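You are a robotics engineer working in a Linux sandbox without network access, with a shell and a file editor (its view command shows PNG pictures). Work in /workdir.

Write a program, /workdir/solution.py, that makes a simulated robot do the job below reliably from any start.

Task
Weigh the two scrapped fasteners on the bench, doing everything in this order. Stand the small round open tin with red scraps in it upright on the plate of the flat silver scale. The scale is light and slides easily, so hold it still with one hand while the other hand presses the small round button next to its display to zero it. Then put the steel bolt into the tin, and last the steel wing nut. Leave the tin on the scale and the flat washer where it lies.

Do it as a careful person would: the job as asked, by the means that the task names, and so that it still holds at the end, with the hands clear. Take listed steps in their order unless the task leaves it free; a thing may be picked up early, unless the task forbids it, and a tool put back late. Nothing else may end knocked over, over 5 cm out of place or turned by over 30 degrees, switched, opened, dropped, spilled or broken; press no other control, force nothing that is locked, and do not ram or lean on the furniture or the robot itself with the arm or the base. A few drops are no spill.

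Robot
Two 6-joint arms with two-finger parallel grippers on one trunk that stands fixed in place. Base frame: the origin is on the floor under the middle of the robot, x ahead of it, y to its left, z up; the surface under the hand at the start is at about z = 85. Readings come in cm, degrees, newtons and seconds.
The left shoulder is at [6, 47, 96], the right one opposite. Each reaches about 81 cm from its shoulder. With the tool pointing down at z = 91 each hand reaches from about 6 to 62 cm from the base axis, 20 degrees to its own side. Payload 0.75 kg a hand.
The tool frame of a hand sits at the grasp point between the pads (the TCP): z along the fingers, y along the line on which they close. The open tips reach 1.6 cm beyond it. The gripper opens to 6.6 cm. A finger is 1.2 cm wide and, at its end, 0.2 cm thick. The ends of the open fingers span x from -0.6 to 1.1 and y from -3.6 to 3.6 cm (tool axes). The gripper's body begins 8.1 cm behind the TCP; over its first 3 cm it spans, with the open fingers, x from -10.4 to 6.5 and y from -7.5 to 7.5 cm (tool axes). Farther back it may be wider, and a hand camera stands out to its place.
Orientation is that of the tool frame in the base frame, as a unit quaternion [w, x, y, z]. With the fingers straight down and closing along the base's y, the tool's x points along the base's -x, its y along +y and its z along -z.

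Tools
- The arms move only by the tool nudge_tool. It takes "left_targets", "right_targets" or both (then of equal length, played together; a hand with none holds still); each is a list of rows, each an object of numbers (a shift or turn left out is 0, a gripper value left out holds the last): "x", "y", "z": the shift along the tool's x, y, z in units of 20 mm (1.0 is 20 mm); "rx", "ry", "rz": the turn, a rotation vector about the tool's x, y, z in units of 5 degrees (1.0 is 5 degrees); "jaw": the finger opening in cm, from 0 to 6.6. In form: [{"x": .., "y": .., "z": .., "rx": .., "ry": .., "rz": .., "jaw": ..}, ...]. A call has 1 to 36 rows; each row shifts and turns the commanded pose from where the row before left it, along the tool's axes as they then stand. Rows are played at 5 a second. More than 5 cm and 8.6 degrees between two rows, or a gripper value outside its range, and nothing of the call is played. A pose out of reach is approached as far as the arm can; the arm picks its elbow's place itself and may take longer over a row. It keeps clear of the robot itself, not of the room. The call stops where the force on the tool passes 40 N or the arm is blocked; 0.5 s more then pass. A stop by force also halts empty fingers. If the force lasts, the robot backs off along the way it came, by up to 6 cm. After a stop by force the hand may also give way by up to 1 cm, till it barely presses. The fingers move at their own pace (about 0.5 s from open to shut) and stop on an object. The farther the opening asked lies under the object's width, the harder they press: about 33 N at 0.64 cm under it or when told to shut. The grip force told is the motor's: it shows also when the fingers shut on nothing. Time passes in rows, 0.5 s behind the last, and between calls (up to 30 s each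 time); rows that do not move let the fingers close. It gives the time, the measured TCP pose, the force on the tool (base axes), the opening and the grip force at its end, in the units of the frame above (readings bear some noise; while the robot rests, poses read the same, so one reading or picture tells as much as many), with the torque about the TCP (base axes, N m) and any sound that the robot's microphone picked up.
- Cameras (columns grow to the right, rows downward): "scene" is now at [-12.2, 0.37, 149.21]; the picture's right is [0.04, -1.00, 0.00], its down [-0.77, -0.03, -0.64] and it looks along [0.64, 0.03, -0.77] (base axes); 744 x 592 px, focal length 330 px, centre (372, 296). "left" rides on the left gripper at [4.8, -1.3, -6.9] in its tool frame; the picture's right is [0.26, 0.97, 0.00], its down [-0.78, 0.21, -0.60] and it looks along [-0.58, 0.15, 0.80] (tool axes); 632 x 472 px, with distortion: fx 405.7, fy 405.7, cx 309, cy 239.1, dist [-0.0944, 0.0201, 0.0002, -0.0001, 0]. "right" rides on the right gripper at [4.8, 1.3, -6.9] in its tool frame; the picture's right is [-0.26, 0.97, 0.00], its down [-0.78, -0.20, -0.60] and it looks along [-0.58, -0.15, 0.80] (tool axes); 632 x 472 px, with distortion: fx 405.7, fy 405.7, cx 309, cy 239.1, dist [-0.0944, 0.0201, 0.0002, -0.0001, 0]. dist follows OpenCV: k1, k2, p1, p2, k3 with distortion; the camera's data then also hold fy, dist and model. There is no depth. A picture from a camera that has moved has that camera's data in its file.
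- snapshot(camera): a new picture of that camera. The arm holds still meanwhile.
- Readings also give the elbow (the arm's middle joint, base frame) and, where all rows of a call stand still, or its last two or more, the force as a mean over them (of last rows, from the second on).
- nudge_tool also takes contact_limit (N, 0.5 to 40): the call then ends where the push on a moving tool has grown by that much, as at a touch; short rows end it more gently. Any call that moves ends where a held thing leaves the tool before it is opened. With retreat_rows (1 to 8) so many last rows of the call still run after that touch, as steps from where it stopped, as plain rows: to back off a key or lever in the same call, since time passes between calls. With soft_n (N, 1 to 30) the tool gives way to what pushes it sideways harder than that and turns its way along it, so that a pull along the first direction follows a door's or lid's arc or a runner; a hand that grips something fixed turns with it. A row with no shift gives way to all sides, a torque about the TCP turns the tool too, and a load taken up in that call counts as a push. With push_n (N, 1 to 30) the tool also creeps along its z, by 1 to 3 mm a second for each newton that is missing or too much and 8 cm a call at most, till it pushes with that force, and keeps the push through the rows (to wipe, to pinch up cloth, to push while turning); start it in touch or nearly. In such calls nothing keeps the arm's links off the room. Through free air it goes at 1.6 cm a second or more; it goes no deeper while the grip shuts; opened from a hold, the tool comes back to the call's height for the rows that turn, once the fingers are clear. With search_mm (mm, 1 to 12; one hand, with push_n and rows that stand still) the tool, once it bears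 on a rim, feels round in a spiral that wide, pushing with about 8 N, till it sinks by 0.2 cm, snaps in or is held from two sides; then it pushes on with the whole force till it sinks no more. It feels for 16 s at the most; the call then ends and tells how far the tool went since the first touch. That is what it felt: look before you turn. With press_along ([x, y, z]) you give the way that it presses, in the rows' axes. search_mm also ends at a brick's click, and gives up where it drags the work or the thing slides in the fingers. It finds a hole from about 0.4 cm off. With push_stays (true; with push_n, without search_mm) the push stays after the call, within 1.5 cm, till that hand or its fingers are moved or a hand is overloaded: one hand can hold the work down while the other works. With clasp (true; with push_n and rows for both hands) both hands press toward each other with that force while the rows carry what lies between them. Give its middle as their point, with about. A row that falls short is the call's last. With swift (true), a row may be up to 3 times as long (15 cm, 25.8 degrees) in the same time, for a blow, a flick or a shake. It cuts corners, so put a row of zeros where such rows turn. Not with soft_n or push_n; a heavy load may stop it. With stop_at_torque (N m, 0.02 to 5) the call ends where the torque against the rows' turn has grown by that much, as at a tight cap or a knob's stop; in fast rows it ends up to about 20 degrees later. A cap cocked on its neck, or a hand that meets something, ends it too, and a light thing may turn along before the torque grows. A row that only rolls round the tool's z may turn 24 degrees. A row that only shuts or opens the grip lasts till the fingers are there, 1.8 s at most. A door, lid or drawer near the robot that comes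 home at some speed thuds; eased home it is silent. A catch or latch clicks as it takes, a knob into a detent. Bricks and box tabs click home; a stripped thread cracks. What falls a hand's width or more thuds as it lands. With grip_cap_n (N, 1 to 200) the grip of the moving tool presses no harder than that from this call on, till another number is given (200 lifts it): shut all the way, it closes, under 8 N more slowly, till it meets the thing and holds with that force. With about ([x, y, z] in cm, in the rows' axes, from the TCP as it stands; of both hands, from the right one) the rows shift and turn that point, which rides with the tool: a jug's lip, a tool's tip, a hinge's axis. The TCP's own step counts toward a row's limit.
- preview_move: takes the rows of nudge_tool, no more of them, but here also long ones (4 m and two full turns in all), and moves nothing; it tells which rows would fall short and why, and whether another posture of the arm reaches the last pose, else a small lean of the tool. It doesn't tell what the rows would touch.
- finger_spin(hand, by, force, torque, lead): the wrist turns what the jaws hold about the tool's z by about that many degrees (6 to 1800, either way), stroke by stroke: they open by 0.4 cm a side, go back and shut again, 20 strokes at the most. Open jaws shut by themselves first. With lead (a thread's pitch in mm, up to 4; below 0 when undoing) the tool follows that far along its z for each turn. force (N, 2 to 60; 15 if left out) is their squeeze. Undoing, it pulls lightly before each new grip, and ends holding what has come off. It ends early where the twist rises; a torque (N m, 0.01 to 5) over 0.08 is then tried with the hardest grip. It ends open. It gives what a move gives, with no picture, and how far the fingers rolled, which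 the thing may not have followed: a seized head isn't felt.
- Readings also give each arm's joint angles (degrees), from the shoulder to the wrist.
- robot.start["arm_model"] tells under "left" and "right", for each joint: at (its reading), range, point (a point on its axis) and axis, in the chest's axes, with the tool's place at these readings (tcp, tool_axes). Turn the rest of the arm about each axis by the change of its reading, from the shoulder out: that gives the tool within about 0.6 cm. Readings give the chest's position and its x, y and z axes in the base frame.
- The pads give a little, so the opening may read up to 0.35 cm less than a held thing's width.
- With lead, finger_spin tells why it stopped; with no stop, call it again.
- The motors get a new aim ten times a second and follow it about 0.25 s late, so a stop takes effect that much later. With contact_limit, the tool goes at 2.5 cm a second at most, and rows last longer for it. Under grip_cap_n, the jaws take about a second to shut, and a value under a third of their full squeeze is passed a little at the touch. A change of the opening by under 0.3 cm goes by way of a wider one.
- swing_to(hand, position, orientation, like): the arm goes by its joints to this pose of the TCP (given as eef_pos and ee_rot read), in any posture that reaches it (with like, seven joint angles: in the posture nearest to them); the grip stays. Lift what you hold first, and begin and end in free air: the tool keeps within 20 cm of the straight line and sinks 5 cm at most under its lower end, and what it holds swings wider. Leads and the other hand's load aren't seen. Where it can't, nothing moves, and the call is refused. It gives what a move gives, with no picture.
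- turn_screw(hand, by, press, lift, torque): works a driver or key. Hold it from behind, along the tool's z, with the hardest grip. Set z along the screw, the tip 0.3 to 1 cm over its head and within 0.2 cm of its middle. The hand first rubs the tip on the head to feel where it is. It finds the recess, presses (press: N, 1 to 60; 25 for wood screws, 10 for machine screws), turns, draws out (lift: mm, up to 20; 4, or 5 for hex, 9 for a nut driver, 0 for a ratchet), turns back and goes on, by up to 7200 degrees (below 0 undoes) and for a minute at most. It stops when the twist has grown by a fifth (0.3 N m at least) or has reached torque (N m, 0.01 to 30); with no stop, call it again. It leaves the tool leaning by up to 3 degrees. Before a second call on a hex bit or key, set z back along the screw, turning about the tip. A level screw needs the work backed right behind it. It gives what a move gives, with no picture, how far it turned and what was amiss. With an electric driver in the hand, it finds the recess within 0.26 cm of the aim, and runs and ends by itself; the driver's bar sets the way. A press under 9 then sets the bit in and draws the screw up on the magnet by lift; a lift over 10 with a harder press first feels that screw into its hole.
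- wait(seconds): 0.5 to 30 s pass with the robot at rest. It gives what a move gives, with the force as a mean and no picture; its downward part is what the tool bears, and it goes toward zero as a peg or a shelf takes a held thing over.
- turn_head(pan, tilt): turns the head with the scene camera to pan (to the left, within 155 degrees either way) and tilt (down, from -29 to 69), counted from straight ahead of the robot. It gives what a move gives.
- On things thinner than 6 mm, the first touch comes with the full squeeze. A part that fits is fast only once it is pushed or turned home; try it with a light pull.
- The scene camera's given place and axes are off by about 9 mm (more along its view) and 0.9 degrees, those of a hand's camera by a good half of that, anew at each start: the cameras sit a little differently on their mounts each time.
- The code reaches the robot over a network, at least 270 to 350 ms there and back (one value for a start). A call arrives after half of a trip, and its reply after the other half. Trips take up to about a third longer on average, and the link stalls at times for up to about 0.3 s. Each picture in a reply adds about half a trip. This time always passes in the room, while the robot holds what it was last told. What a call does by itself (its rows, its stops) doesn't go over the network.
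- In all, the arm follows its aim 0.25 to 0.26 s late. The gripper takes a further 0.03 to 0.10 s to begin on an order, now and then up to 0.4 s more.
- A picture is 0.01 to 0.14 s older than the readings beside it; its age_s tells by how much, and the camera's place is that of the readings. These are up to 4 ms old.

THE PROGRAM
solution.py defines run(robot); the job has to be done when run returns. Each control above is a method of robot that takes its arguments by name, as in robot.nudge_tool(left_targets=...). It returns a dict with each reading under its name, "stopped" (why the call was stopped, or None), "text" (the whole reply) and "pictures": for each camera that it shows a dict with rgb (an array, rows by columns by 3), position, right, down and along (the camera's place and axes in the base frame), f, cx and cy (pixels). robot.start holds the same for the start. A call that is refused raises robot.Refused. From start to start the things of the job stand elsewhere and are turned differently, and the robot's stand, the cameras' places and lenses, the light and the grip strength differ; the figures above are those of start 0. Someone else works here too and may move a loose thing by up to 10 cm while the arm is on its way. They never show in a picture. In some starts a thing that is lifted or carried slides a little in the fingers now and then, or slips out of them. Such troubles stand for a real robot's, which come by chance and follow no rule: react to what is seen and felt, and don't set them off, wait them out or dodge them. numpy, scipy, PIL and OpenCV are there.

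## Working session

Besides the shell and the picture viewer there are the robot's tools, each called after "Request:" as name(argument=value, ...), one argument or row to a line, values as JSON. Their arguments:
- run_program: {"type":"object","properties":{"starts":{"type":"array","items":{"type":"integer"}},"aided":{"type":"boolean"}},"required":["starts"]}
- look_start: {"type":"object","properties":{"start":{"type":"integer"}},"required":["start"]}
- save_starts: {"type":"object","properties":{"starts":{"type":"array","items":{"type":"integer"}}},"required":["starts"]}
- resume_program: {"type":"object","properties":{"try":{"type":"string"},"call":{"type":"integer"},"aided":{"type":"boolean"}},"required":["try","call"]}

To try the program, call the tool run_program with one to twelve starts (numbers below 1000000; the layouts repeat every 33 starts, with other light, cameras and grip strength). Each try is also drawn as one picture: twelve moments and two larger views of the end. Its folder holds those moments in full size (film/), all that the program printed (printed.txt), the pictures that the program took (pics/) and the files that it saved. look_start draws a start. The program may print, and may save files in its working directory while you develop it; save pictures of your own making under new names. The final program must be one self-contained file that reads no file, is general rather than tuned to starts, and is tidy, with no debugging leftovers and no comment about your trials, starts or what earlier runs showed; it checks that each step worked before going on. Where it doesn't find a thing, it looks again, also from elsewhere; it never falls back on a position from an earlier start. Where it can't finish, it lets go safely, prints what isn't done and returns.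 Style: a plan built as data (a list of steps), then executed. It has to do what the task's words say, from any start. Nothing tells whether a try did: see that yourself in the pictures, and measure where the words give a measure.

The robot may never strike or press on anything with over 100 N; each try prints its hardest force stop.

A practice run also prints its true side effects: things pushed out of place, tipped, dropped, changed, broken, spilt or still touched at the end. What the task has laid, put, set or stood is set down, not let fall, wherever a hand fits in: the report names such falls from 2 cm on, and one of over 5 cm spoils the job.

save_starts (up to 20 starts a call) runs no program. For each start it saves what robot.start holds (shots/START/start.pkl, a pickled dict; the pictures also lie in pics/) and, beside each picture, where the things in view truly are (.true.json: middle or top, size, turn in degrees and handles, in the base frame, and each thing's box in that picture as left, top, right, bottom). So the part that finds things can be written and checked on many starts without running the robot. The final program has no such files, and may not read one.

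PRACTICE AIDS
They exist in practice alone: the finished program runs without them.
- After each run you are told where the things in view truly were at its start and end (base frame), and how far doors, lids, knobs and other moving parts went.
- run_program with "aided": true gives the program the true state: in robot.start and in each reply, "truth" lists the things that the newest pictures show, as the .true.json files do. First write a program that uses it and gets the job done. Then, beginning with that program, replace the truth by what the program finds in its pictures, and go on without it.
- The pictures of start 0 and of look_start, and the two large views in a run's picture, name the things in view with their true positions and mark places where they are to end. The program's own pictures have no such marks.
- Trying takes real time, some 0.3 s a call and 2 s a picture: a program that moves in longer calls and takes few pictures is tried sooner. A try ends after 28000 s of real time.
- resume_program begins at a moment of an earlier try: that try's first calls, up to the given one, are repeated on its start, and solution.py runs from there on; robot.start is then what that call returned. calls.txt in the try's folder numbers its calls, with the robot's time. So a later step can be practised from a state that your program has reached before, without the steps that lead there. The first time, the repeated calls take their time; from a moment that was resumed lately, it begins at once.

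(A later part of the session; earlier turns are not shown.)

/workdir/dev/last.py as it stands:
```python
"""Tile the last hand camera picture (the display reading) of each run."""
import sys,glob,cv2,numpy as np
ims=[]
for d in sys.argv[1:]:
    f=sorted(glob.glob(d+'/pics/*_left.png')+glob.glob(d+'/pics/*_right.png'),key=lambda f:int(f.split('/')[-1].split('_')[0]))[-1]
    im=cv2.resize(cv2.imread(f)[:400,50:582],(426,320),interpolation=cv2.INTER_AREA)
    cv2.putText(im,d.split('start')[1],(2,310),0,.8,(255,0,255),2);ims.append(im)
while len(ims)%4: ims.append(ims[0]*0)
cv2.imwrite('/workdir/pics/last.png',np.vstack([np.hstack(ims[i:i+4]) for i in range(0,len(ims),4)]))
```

View /workdir/pics/last.png

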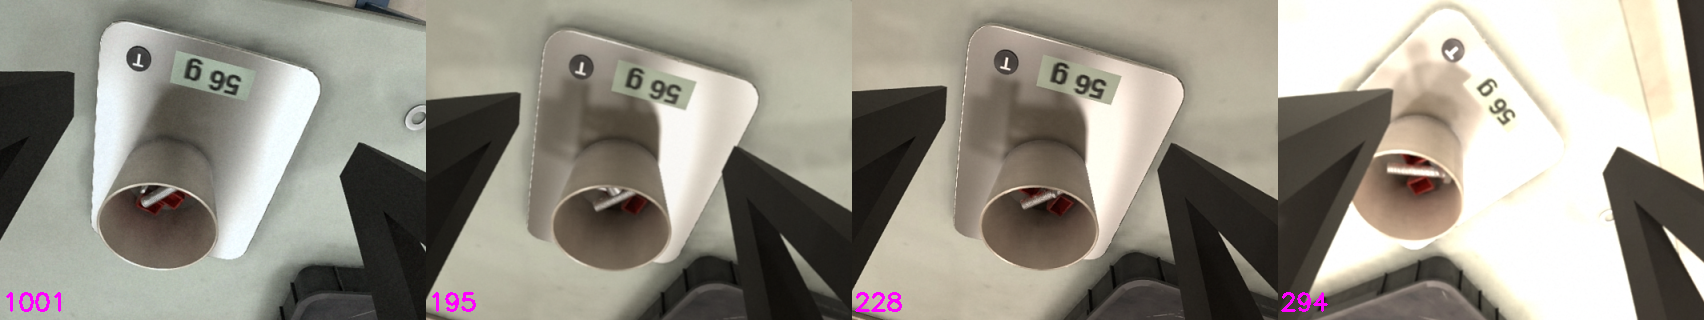

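Request:
run_program(
  starts=[1011,1012,1013,1014,1015,1016,1017,1018,1019,1020,1021],
)

```text
start 1011: the program ran to its end; ended at 359 s after 198 calls; force stops 0; side effects: none; picture: runs/037_start1011/film.png
truly, at the start (base frame, cm): scrap tin middle [35.7, 26.1, 88.5], turned 112.0 degrees; check scale pan top [36.2, 8.7, 86.8], turned -94.0 degrees; check scale middle [34.4, 8.8, 85.9], turned -94.0 degrees; check scale tare button middle [25.4, 3.9, 86.9], slid to -0.0 (shut 0.0, open 0.2); bolt middle [33.3, -17.5, 85.9], turned -71.0 degrees; wing nut middle [51.8, -18.4, 86.0], turned -103.0 degrees; used post cap middle [33.6, 25.9, 86.0], turned 112.0 degrees; washer middle [27.0, 25.2, 85.1], turned -90.0 degrees; used post cap middle [35.7, 26.1, 86.0], turned 112.0 degrees; used post cap middle [37.8, 26.3, 86.0], turned 112.0 degrees; right bench drawer middle [37.9, 5.0, 71.9], slid to 0.0 (shut 0.0, open 38.0)
truly, at the end (base frame, cm): scrap tin middle [35.3, 7.1, 90.3], turned 108.0 degrees; check scale middle [34.4, 8.8, 85.9], turned -94.0 degrees; check scale tare button middle [25.4, 3.9, 86.9], slid to -0.0 (shut 0.0, open 0.2); bolt middle [35.0, 7.5, 88.7], turned -55.0 degrees; wing nut middle [35.9, 8.9, 88.3], turned -148.0 degrees; washer middle [27.0, 25.2, 85.1], turned -90.0 degrees; dark tray middle [61.5, 48.0, 87.5], turned -88.0 degrees
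truly, parts that move: check scale tare button slides from 0 (shut) to 2 (open) mm: -0 at the start, -0 to 2 on the way, -0 at the end; right bench drawer slides from 0 (shut) to 380 (open) mm: 0 at the start, 0 to 0 on the way, 0 at the end; lane dial turns from -135 (shut) to 135 (open) degrees: -135 at the start, -135 to -135 on the way, -135 at the end; direction dial turns from -40 (shut) to 40 (open) degrees: 40 at the start, 40 to 40 on the way, 40 at the end; START key slides from 0 (shut) to 5 (open) mm: -0 at the start, -0 to -0 on the way, -0 at the end; clamp dial turns from -40 (shut) to 40 (open) degrees: -40 at the start, -40 to -40 on the way, -40 at the end; power switch of the date coder turns from 8 (shut) to -8 (open) degrees: 8 at the start, 8 to 8 on the way, 8 at the end; main switch of the conveyor turns from -40 (shut) to 40 (open) degrees: -40 at the start, -40 to -40 on the way, -40 at the end
Done: stand the tin on the scale
Done: hold the scale and zero it
Trying to put the bolt into the tin: the bolt isn't where it was seen
Done: put the bolt into the tin
Done: put the wing nut into the tin
Done: leave the tin on the scale with the hands clear

start 1012: the program ran to its end; ended at 419 s after 227 calls; force stops 0; side effects: none; picture: runs/037_start1012/film.png
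truly, at the start (base frame, cm): scrap tin middle [35.9, 45.8, 88.5], turned 152.0 degrees; check scale pan top [39.4, 16.4, 86.8], turned -65.0 degrees; check scale middle [37.8, 15.6, 85.9], turned -65.0 degrees; check scale tare button middle [32.4, 6.9, 86.9], slid to -0.0 (shut 0.0, open 0.2); bolt middle [22.3, -15.2, 85.9], turned -150.0 degrees; wing nut middle [35.7, -12.0, 86.0], turned 63.0 degrees; washer middle [27.0, 34.3, 85.1], turned -90.0 degrees; used post cap middle [35.9, 45.8, 86.0], turned 152.0 degrees; used post cap middle [37.4, 47.3, 86.0], turned 152.0 degrees
truly, at the end (base frame, cm): scrap tin middle [38.2, 15.7, 90.3], turned 154.0 degrees; check scale pan top [39.4, 16.4, 86.8], turned -65.0 degrees; check scale middle [37.8, 15.6, 85.9], turned -65.0 degrees; check scale tare button middle [32.4, 6.9, 86.9], slid to -0.0 (shut 0.0, open 0.2); bolt middle [37.5, 16.0, 89.0], turned -45.0 degrees; wing nut middle [36.5, 16.5, 89.9], turned 151.0 degrees; washer middle [27.0, 34.3, 85.1], turned -90.0 degrees; used post cap middle [39.7, 17.3, 87.8], turned 155.0 degrees; used post cap middle [38.8, 15.4, 87.8], turned 157.0 degrees; dark tray middle [61.5, 53.0, 87.5], turned -88.0 degrees
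truly, parts that move: check scale tare button slides from 0 (shut) to 2 (open) mm: -0 at the start, -0 to 2 on the way, -0 at the end; right bench drawer slides from 0 (shut) to 380 (open) mm: 0 at the start, 0 to 0 on the way, 0 at the end; lane dial turns from -135 (shut) to 135 (open) degrees: -135 at the start, -135 to -135 on the way, -135 at the end
Done: stand the tin on the scale
Done: hold the scale and zero it
Done: put the bolt into the tin
Done: put the wing nut into the tin
Done: leave the tin on the scale with the hands clear

start 1013: the program ran to its end; ended at 357 s after 198 calls; force stops 0; side effects: none; picture: runs/037_start1013/film.png
truly, at the start (base frame, cm): scrap tin middle [35.7, 35.5, 88.5], turned 156.0 degrees; check scale pan top [38.3, 17.9, 86.8], turned -78.0 degrees; check scale middle [36.5, 17.5, 85.9], turned -78.0 degrees; check scale tare button middle [29.3, 10.3, 86.9], slid to -0.0 (shut 0.0, open 0.2); bolt middle [29.6, -11.4, 85.9], turned -58.0 degrees; wing nut middle [46.3, 3.5, 86.0], turned -5.0 degrees; used post cap middle [35.7, 35.5, 86.0], turned 156.0 degrees; used post cap middle [34.3, 33.9, 86.0], turned 156.0 degrees; used post cap middle [37.1, 37.1, 86.0], turned 156.0 degrees; washer middle [27.0, 32.7, 85.1], turned -90.0 degrees; dark tray middle [61.5, 53.0, 87.5], turned -88.0 degrees
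truly, at the end (base frame, cm): scrap tin middle [37.3, 16.5, 90.3], turned 158.0 degrees; check scale middle [36.5, 17.5, 85.9], turned -78.0 degrees; check scale tare button middle [29.3, 10.3, 86.9], slid to -0.0 (shut 0.0, open 0.2); bolt middle [37.0, 16.7, 89.0], turned -41.0 degrees; wing nut middle [37.4, 16.4, 90.3], turned -42.0 degrees; washer middle [27.0, 32.7, 85.1], turned -90.0 degrees; used post cap middle [38.8, 18.1, 87.8], turned 157.0 degrees; used post cap middle [37.4, 16.3, 87.8], turned 158.0 degrees; dark tray middle [61.5, 53.0, 87.5], turned -88.0 degrees
truly, parts that move: check scale tare button slides from 0 (shut) to 2 (open) mm: -0 at the start, -0 to 2 on the way, -0 at the end; right bench drawer slides from 0 (shut) to 380 (open) mm: 0 at the start, 0 to 0 on the way, 0 at the end; power switch of the date coder turns from 8 (shut) to -8 (open) degrees: 8 at the start, 8 to 8 on the way, 8 at the end; lane dial turns from -135 (shut) to 135 (open) degrees: -135 at the start, -135 to -135 on the way, -135 at the end
Done: stand the tin on the scale
Done: hold the scale and zero it
Done: put the bolt into the tin
Done: put the wing nut into the tin
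Done: leave the tin on the scale with the hands clear

start 1014: the program ran to its end; ended at 302 s after 168 calls; force stops 0; side effects: none; picture: runs/037_start1014/film.png
truly, at the start (base frame, cm): scrap tin middle [30.9, 51.1, 88.5], turned 118.0 degrees; check scale pan top [44.8, 15.6, 86.8], turned -90.0 degrees; check scale middle [43.0, 15.6, 85.9], turned -90.0 degrees; check scale tare button middle [34.4, 10.1, 86.9], slid to -0.0 (shut 0.0, open 0.2); bolt middle [30.0, -0.5, 85.9], turned -112.0 degrees; wing nut middle [40.0, -1.9, 86.0], turned 38.0 degrees; washer middle [27.0, 34.6, 85.1], turned -90.0 degrees; used post cap middle [28.9, 50.7, 86.0], turned 118.0 degrees; used post cap middle [30.9, 51.1, 86.0], turned 118.0 degrees; used post cap middle [32.9, 51.5, 86.0], turned 118.0 degrees
truly, at the end (base frame, cm): scrap tin middle [43.7, 13.7, 90.3], turned 118.0 degrees; check scale middle [43.0, 15.6, 85.9], turned -90.0 degrees; check scale tare button middle [34.4, 10.1, 86.9], slid to -0.0 (shut 0.0, open 0.2); bolt middle [43.4, 14.5, 89.1], turned -38.0 degrees; washer middle [27.0, 34.6, 85.1], turned -90.0 degrees; dark tray middle [61.5, 48.0, 87.5], turned -88.0 degrees
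truly, parts that move: check scale tare button slides from 0 (shut) to 2 (open) mm: -0 at the start, -0 to 2 on the way, -0 at the end; right bench drawer slides from 0 (shut) to 380 (open) mm: 0 at the start, 0 to 0 on the way, 0 at the end; power switch of the date coder turns from 8 (shut) to -8 (open) degrees: 8 at the start, 8 to 8 on the way, 8 at the end
Done: stand the tin on the scale
Done: hold the scale and zero it
Done: put the bolt into the tin
Done: put the wing nut into the tin
Done: leave the tin on the scale with the hands clear

start 1015: the program ran to its end; ended at 378 s after 204 calls; force stops 0; side effects: none; picture: runs/037_start1015/film.png
truly, at the start (base frame, cm): scrap tin middle [32.2, 34.4, 88.5], turned -147.0 degrees; check scale pan top [56.4, 8.6, 86.8], turned -67.0 degrees; check scale middle [54.7, 7.9, 85.9], turned -67.0 degrees; check scale tare button middle [49.0, -0.5, 86.9], slid to -0.0 (shut 0.0, open 0.2); bolt middle [27.7, -9.4, 85.9], turned 116.0 degrees; wing nut middle [42.8, -10.3, 86.0], turned 179.0 degrees; washer middle [27.0, 21.8, 85.1], turned -90.0 degrees; used post cap middle [32.8, 32.4, 86.0], turned -147.0 degrees; used post cap middle [32.2, 34.4, 86.0], turned -147.0 degrees; used post cap middle [31.6, 36.4, 86.0], turned -147.0 degrees; right bench drawer middle [37.9, 10.0, 71.9], slid to 0.0 (shut 0.0, open 38.0)
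truly, at the end (base frame, cm): scrap tin middle [55.1, 7.7, 90.3], turned -174.0 degrees; check scale middle [54.7, 7.9, 85.9], turned -67.0 degrees; check scale tare button middle [49.0, -0.6, 86.9], slid to -0.0 (shut 0.0, open 0.2); bolt middle [54.8, 7.6, 87.9], turned 165.0 degrees; washer middle [27.0, 21.8, 85.1], turned -90.0 degrees; dark tray middle [61.5, 53.0, 87.5], turned -88.0 degrees
truly, parts that move: check scale tare button slides from 0 (shut) to 2 (open) mm: -0 at the start, -0 to 2 on the way, -0 at the end; right bench drawer slides from 0 (shut) to 380 (open) mm: 0 at the start, 0 to 0 on the way, 0 at the end; power switch of the date coder turns from 8 (shut) to -8 (open) degrees: 8 at the start, 8 to 8 on the way, 8 at the end; lane dial turns from -135 (shut) to 135 (open) degrees: -135 at the start, -135 to -135 on the way, -135 at the end; lever of the date coder turns from 90 (shut) to 0 (open) degrees: 90 at the start, 90 to 90 on the way, 90 at the end; direction dial turns from -40 (shut) to 40 (open) degrees: 40 at the start, 40 to 40 on the way, 40 at the end; clamp dial turns from -40 (shut) to 40 (open) degrees: -40 at the start, -40 to -40 on the way, -40 at the end
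Done: stand the tin on the scale
Done: hold the scale and zero it
Done: put the bolt into the tin
Done: put the wing nut into the tin
Done: leave the tin on the scale with the hands clear

start 1016: the program ran to its end; ended at 285 s after 161 calls; force stops 0; side effects: none; picture: runs/037_start1016/film.png
truly, at the start (base frame, cm): scrap tin middle [33.5, 23.1, 88.5], turned 119.0 degrees; check scale pan top [49.0, 2.6, 86.8], turned -79.0 degrees; check scale middle [47.2, 2.3, 85.9], turned -79.0 degrees; check scale tare button middle [39.8, -4.7, 86.9], slid to -0.0 (shut 0.0, open 0.2); bolt middle [34.6, -31.6, 85.9], turned 132.0 degrees; wing nut middle [43.8, -11.5, 86.0], turned -51.0 degrees; washer middle [27.0, 13.9, 85.1], turned -90.0 degrees; used post cap middle [31.5, 22.6, 86.0], turned 119.0 degrees; used post cap middle [33.5, 23.1, 86.0], turned 119.0 degrees; used post cap middle [35.5, 23.5, 86.0], turned 119.0 degrees; right bench drawer middle [37.9, -5.0, 71.9], slid to 0.0 (shut 0.0, open 38.0)
truly, at the end (base frame, cm): scrap tin middle [47.2, 2.0, 90.3], turned 58.0 degrees; check scale middle [47.2, 2.3, 85.9], turned -79.0 degrees; check scale tare button middle [39.8, -4.7, 86.9], slid to -0.0 (shut 0.0, open 0.2); sample battery middle [55.3, 71.4, 89.6], turned -88.0 degrees; washer middle [27.0, 13.9, 85.1], turned -90.0 degrees
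truly, parts that move: check scale tare button slides from 0 (shut) to 2 (open) mm: -0 at the start, -0 to 2 on the way, -0 at the end; right bench drawer slides from 0 (shut) to 380 (open) mm: 0 at the start, 0 to 0 on the way, 0 at the end; power switch of the date coder turns from 8 (shut) to -8 (open) degrees: 8 at the start, 8 to 8 on the way, 8 at the end; lane dial turns from -135 (shut) to 135 (open) degrees: -135 at the start, -135 to -135 on the way, -135 at the end
Done: stand the tin on the scale
Done: hold the scale and zero it
Done: put the bolt into the tin
Done: put the wing nut into the tin
Done: leave the tin on the scale with the hands clear

start 1017: the program ran to its end; ended at 300 s after 168 calls; force stops 0; side effects: none; picture: runs/037_start1017/film.png
truly, at the start (base frame, cm): scrap tin middle [30.9, 18.8, 88.5], turned -62.0 degrees; check scale pan top [49.8, -7.6, 86.8], turned -76.0 degrees; check scale middle [48.1, -8.0, 85.9], turned -76.0 degrees; check scale tare button middle [41.1, -15.4, 86.9], slid to -0.0 (shut 0.0, open 0.2); bolt middle [23.6, -20.8, 85.9], turned 9.0 degrees; wing nut middle [56.7, -29.5, 86.0], turned -135.0 degrees; washer middle [27.0, 7.7, 85.1], turned -90.0 degrees; used post cap middle [28.8, 18.4, 86.0], turned -62.0 degrees; used post cap middle [30.9, 18.8, 86.0], turned -62.0 degrees; used post cap middle [33.0, 19.2, 86.0], turned -62.0 degrees; right bench drawer middle [37.9, 0.0, 71.9], slid to 0.0 (shut 0.0, open 38.0)
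truly, at the end (base frame, cm): scrap tin middle [49.1, -6.4, 90.3], turned -66.0 degrees; check scale middle [48.1, -8.0, 85.9], turned -76.0 degrees; check scale tare button middle [41.1, -15.4, 86.9], slid to -0.0 (shut 0.0, open 0.2); dark tray middle [61.5, 43.0, 87.5], turned -88.0 degrees; sample battery middle [55.3, 76.4, 89.6], turned -88.0 degrees
truly, parts that move: check scale tare button slides from 0 (shut) to 2 (open) mm: -0 at the start, -0 to 2 on the way, -0 at the end; right bench drawer slides from 0 (shut) to 380 (open) mm: 0 at the start, 0 to 0 on the way, 0 at the end; lane dial turns from -135 (shut) to 135 (open) degrees: -135 at the start, -135 to -135 on the way, -135 at the end; power switch of the date coder turns from 8 (shut) to -8 (open) degrees: 8 at the start, 8 to 8 on the way, 8 at the end; direction dial turns from -40 (shut) to 40 (open) degrees: 40 at the start, 40 to 40 on the way, 40 at the end; START key slides from 0 (shut) to 5 (open) mm: -0 at the start, -0 to -0 on the way, -0 at the end; STOP key slides from 0 (shut) to 5 (open) mm: -0 at the start, -0 to -0 on the way, -0 at the end; clamp dial turns from -40 (shut) to 40 (open) degrees: -40 at the start, -40 to -40 on the way, -40 at the end
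Done: stand the tin on the scale
Done: hold the scale and zero it
Trying to put the bolt into the tin: the bolt isn't where it was seen
Done: put the bolt into the tin
Done: put the wing nut into the tin
Done: leave the tin on the scale with the hands clear

start 1018: the program ran to its end; ended at 299 s after 164 calls; force stops 0; side effects: none; picture: runs/037_start1018/film.png
truly, at the start (base frame, cm): scrap tin middle [30.1, 34.9, 88.5], turned -34.0 degrees; check scale pan top [45.1, 3.5, 86.8], turned -109.0 degrees; check scale middle [43.4, 4.1, 85.9], turned -109.0 degrees; check scale tare button middle [33.5, 1.8, 86.9], slid to -0.0 (shut 0.0, open 0.2); bolt middle [37.1, -27.3, 85.9], turned 60.0 degrees; wing nut middle [57.5, -16.8, 86.0], turned 109.0 degrees; washer middle [32.0, 23.9, 85.1], turned -90.0 degrees; used post cap middle [30.1, 34.9, 86.0], turned -34.0 degrees; used post cap middle [31.7, 36.2, 86.0], turned -34.0 degrees; right bench drawer middle [42.9, 0.0, 71.9], slid to 0.0 (shut 0.0, open 38.0)
truly, at the end (base frame, cm): scrap tin middle [43.7, 2.2, 90.3], turned -51.0 degrees; check scale middle [43.4, 4.1, 85.9], turned -109.0 degrees; check scale tare button middle [33.5, 1.7, 86.9], slid to -0.0 (shut 0.0, open 0.2); washer middle [32.0, 23.9, 85.1], turned -90.0 degrees
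truly, parts that move: check scale tare button slides from 0 (shut) to 2 (open) mm: -0 at the start, -0 to 2 on the way, -0 at the end; right bench drawer slides from 0 (shut) to 380 (open) mm: 0 at the start, 0 to 0 on the way, 0 at the end; lane dial turns from -135 (shut) to 135 (open) degrees: -135 at the start, -135 to -135 on the way, -135 at the end; direction dial turns from -40 (shut) to 40 (open) degrees: 40 at the start, 40 to 40 on the way, 40 at the end; power switch of the date coder turns from 8 (shut) to -8 (open) degrees: 8 at the start, 8 to 8 on the way, 8 at the end; clamp dial turns from -40 (shut) to 40 (open) degrees: -40 at the start, -40 to -40 on the way, -40 at the end; START key slides from 0 (shut) to 5 (open) mm: -0 at the start, -0 to -0 on the way, -0 at the end; main switch of the conveyor turns from -40 (shut) to 40 (open) degrees: -40 at the start, -40 to -40 on the way, -40 at the end
Done: stand the tin on the scale
Done: hold the scale and zero it
Done: put the bolt into the tin
Done: put the wing nut into the tin
Done: leave the tin on the scale with the hands clear

start 1019: the program ran to its end; ended at 266 s after 144 calls; force stops 1, the hardest at 40 N; side effects: none; picture: runs/037_start1019/film.png
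truly, at the start (base frame, cm): scrap tin middle [28.6, 24.2, 88.5], turned -81.0 degrees; check scale pan top [47.8, 1.0, 86.8], turned -73.0 degrees; check scale middle [46.1, 0.5, 85.9], turned -73.0 degrees; check scale tare button middle [39.4, -7.2, 86.9], slid to -0.0 (shut 0.0, open 0.2); bolt middle [34.6, -28.1, 85.9], turned 158.0 degrees; wing nut middle [54.8, -24.0, 86.0], turned -88.0 degrees; washer middle [27.0, 16.8, 85.1], turned -90.0 degrees; used post cap middle [30.7, 23.9, 86.0], turned -81.0 degrees; used post cap middle [28.6, 24.2, 86.0], turned -81.0 degrees; used post cap middle [26.5, 24.5, 86.0], turned -81.0 degrees; right bench drawer middle [37.9, -5.0, 71.9], slid to 0.0 (shut 0.0, open 38.0)
truly, at the end (base frame, cm): scrap tin middle [46.9, 0.4, 90.3], turned -130.0 degrees; check scale middle [46.1, 0.5, 85.9], turned -73.0 degrees; check scale tare button middle [39.5, -7.3, 86.9], slid to -0.0 (shut 0.0, open 0.2); wing nut middle [47.8, 2.1, 90.0], turned -135.0 degrees; washer middle [27.0, 16.8, 85.1], turned -90.0 degrees; sample battery middle [55.3, 71.4, 89.6], turned -88.0 degrees
truly, parts that move: check scale tare button slides from 0 (shut) to 2 (open) mm: -0 at the start, -0 to 2 on the way, -0 at the end; right bench drawer slides from 0 (shut) to 380 (open) mm: 0 at the start, 0 to 0 on the way, 0 at the end; power switch of the date coder turns from 8 (shut) to -8 (open) degrees: 8 at the start, 8 to 8 on the way, 8 at the end; lane dial turns from -135 (shut) to 135 (open) degrees: -135 at the start, -135 to -135 on the way, -135 at the end; direction dial turns from -40 (shut) to 40 (open) degrees: 40 at the start, 40 to 40 on the way, 40 at the end; START key slides from 0 (shut) to 5 (open) mm: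 -0 at the start, -0 to -0 on the way, -0 at the end; clamp dial turns from -40 (shut) to 40 (open) degrees: -40 at the start, -40 to -40 on the way, -40 at the end; main switch of the conveyor turns from -40 (shut) to 40 (open) degrees: -40 at the start, -40 to -40 on the way, -40 at the end
Done: stand the tin on the scale
Done: hold the scale and zero it
Done: put the bolt into the tin
Done: put the wing nut into the tin
Done: leave the tin on the scale with the hands clear

start 1020: the program ran to its end; ended at 454 s after 259 calls; force stops 0; side effects: none; picture: runs/037_start1020/film.png
truly, at the start (base frame, cm): scrap tin middle [42.5, 47.8, 88.5], turned 177.0 degrees; check scale pan top [47.4, 15.0, 86.8], turned -78.0 degrees; check scale middle [45.6, 14.6, 85.9], turned -78.0 degrees; check scale tare button middle [38.4, 7.4, 86.9], slid to -0.0 (shut 0.0, open 0.2); bolt middle [45.9, -20.3, 85.9], turned -25.0 degrees; wing nut middle [53.5, -14.0, 86.0], turned 115.0 degrees; washer middle [32.0, 31.9, 85.1], turned -90.0 degrees; used post cap middle [43.2, 49.8, 86.0], turned 177.0 degrees
truly, at the end (base frame, cm): scrap tin middle [46.5, 14.1, 90.3], turned 176.0 degrees; check scale middle [45.6, 14.6, 85.9], turned -78.0 degrees; check scale tare button middle [38.4, 7.4, 86.9], slid to -0.0 (shut 0.0, open 0.2); bolt middle [47.4, 15.1, 87.7], turned -37.0 degrees; wing nut middle [45.9, 14.2, 88.1], turned 160.0 degrees; washer middle [32.0, 31.9, 85.1], turned -90.0 degrees
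truly, parts that move: check scale tare button slides from 0 (shut) to 2 (open) mm: -0 at the start, -0 to 2 on the way, -0 at the end; right bench drawer slides from 0 (shut) to 380 (open) mm: 0 at the start, 0 to 0 on the way, 0 at the end; lane dial turns from -135 (shut) to 135 (open) degrees: -135 at the start, -135 to -135 on the way, -135 at the end; direction dial turns from -40 (shut) to 40 (open) degrees: 40 at the start, 40 to 40 on the way, 40 at the end; START key slides from 0 (shut) to 5 (open) mm: -0 at the start, -0 to -0 on the way, -0 at the end; clamp dial turns from -40 (shut) to 40 (open) degrees: -40 at the start, -40 to -40 on the way, -40 at the end; power switch of the date coder turns from 8 (shut) to -8 (open) degrees: 8 at the start, 8 to 8 on the way, 8 at the end
Done: stand the tin on the scale
Done: hold the scale and zero it
Done: put the bolt into the tin
Done: put the wing nut into the tin
Done: leave the tin on the scale with the hands clear

start 1021: the program ran to its end; ended at 294 s after 162 calls; force stops 7, the hardest at 40 N; side effects: none; picture: runs/037_start1021/film.png
truly, at the start (base frame, cm): scrap tin middle [32.4, 23.7, 88.5], turned 122.0 degrees; check scale pan top [50.8, -6.0, 86.8], turned -76.0 degrees; check scale middle [49.1, -6.4, 85.9], turned -76.0 degrees; check scale tare button middle [42.1, -13.9, 86.9], slid to -0.0 (shut 0.0, open 0.2); bolt middle [28.4, -41.4, 85.9], turned 34.0 degrees; wing nut middle [49.2, -36.3, 86.0], turned -115.0 degrees; washer middle [27.0, 5.1, 85.1], turned -90.0 degrees; used post cap middle [32.4, 23.7, 86.0], turned 122.0 degrees; used post cap middle [34.4, 24.2, 86.0], turned 122.0 degrees; right bench drawer middle [37.9, 5.0, 71.9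], slid to 0.0 (shut 0.0, open 38.0)
truly, at the end (base frame, cm): scrap tin middle [48.7, -4.2, 90.3], turned 98.0 degrees; check scale middle [49.1, -6.4, 85.9], turned -76.0 degrees; check scale tare button middle [42.2, -13.9, 86.9], slid to -0.0 (shut 0.0, open 0.2); dark tray middle [61.5, 48.0, 87.5], turned -88.0 degrees
truly, parts that move: check scale tare button slides from 0 (shut) to 2 (open) mm: -0 at the start, -0 to 2 on the way, -0 at the end; right bench drawer slides from 0 (shut) to 380 (open) mm: 0 at the start, 0 to 0 on the way, 0 at the end; lane dial turns from -135 (shut) to 135 (open) degrees: -135 at the start, -135 to -135 on the way, -135 at the end; power switch of the date coder turns from 8 (shut) to -8 (open) degrees: 8 at the start, 8 to 8 on the way, 8 at the end; direction dial turns from -40 (shut) to 40 (open) degrees: 40 at the start, 40 to 40 on the way, 40 at the end; clamp dial turns from -40 (shut) to 40 (open) degrees: -40 at the start, -40 to -40 on the way, -40 at the end; START key slides from 0 (shut) to 5 (open) mm: -0 at the start, -0 to -0 on the way, -0 at the end; STOP key slides from 0 (shut) to 5 (open) mm: -0 at the start, -0 to -0 on the way, -0 at the end
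Done: stand the tin on the scale
Done: hold the scale and zero it
Done: put the bolt into the tin
Done: put the wing nut into the tin
Done: leave the tin on the scale with the hands clear
```

```bash
cd /workdir && python dev/last.py runs/037_*
```

```text
(no output)
```

View /workdir/pics/last.png

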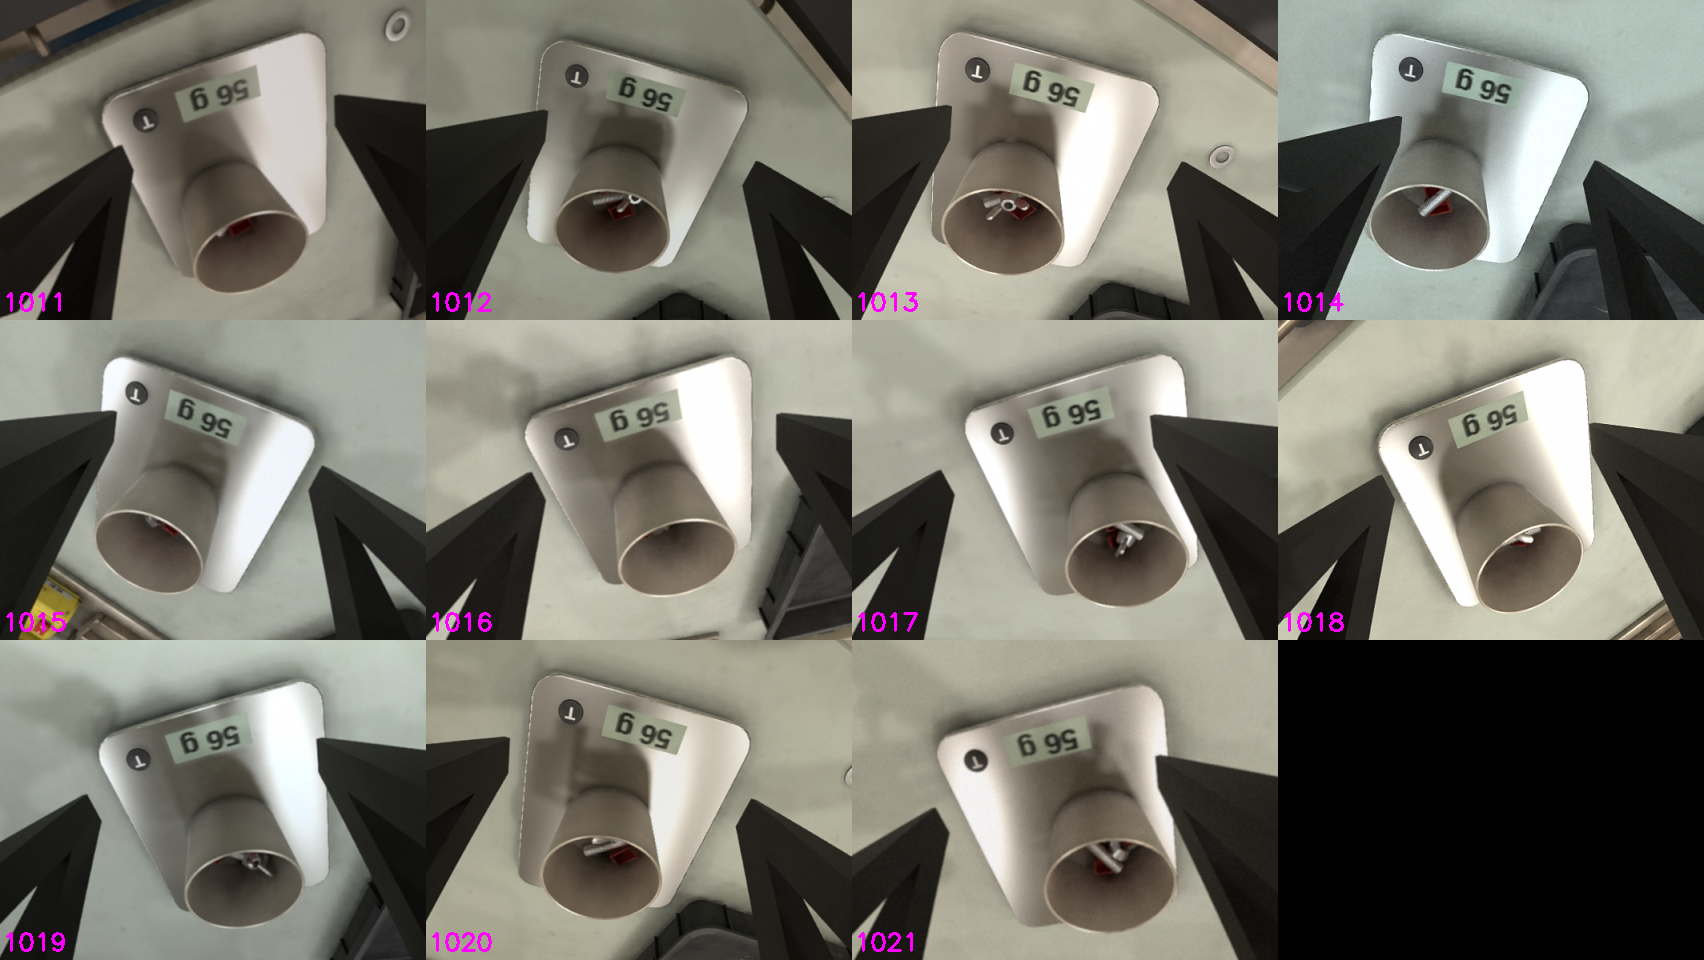

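```bash
cd /workdir && head -c 1500 runs/037_start1021/calls.txt; echo; grep -n -i "stop\|force" runs/037_start1021/calls.txt | cut -c1-260 | head -20; echo; grep -n -i "stop" runs/036_start228/calls.txt | cut -c1-260 | head; ls runs/037_start1021
```

```text
1 3.9 s nudge_tool
2 8.0 s nudge_tool
3 9.4 s nudge_tool
4 12.3 s nudge_tool
5 13.8 s turn_head
6 14.1 s snapshot
7 18.9 s nudge_tool
8 20.8 s nudge_tool
9 21.1 s snapshot
10 25.8 s nudge_tool
11 26.1 s snapshot
12 28.1 s nudge_tool
13 30.8 s nudge_tool
14 32.0 s nudge_tool
15 33.1 s nudge_tool
16 33.4 s snapshot
17 35.3 s nudge_tool
18 36.8 s nudge_tool
19 38.0 s nudge_tool
20 39.1 s nudge_tool
21 41.9 s nudge_tool
22 44.1 s nudge_tool
23 45.3 s nudge_tool
24 48.0 s nudge_tool
25 52.1 s nudge_tool
26 53.1 s nudge_tool
27 53.5 s snapshot
28 54.8 s nudge_tool
29 56.3 s nudge_tool
30 58.4 s nudge_tool
31 60.5 s nudge_tool
32 62.5 s nudge_tool
33 63.8 s nudge_tool
34 65.7 s nudge_tool
35 66.9 s nudge_tool
36 69.1 s nudge_tool
37 70.2 s nudge_tool
38 74.2 s nudge_tool
39 77.4 s nudge_tool
40 78.6 s nudge_tool
41 79.9 s nudge_tool
42 80.2 s snapshot
43 81.4 s snapshot
44 86.0 s nudge_tool
45 86.4 s snapshot
46 90.9 s nudge_tool
47 95.0 s nudge_tool
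48 96.8 s nudge_tool
49 97.1 s snapshot
50 102.5 s nudge_tool
51 105.0 s nudge_tool
52 107.8 s nudge_tool
53 108.2 s snapshot
54 109.7 s nudge_tool
55 110.8 s nudge_tool
56 112.0 s nudge_tool
57 114.1 s nudge_tool
58 116.2 s nudge_tool
59 117.6 s nudge_tool
60 121.3 s nudge_tool
61 122.7 s nudge_tool
62 123.0 s snapshot
63 124.8 s nudge_tool
64 125.9 s nudge_tool
65 127.1 s nudge_tool
66 129.2 s nudge_tool
67 130.4 s nudge_tool
68 131.6 s nudge_tool
69 134.5 s wait
70 135.9 s nudge_tool
71 139.6 s nudge_tool
72 141.0 s nudge_tool
73 144

calls.txt
film
film.png
pics
printed.txt
solution.py
```

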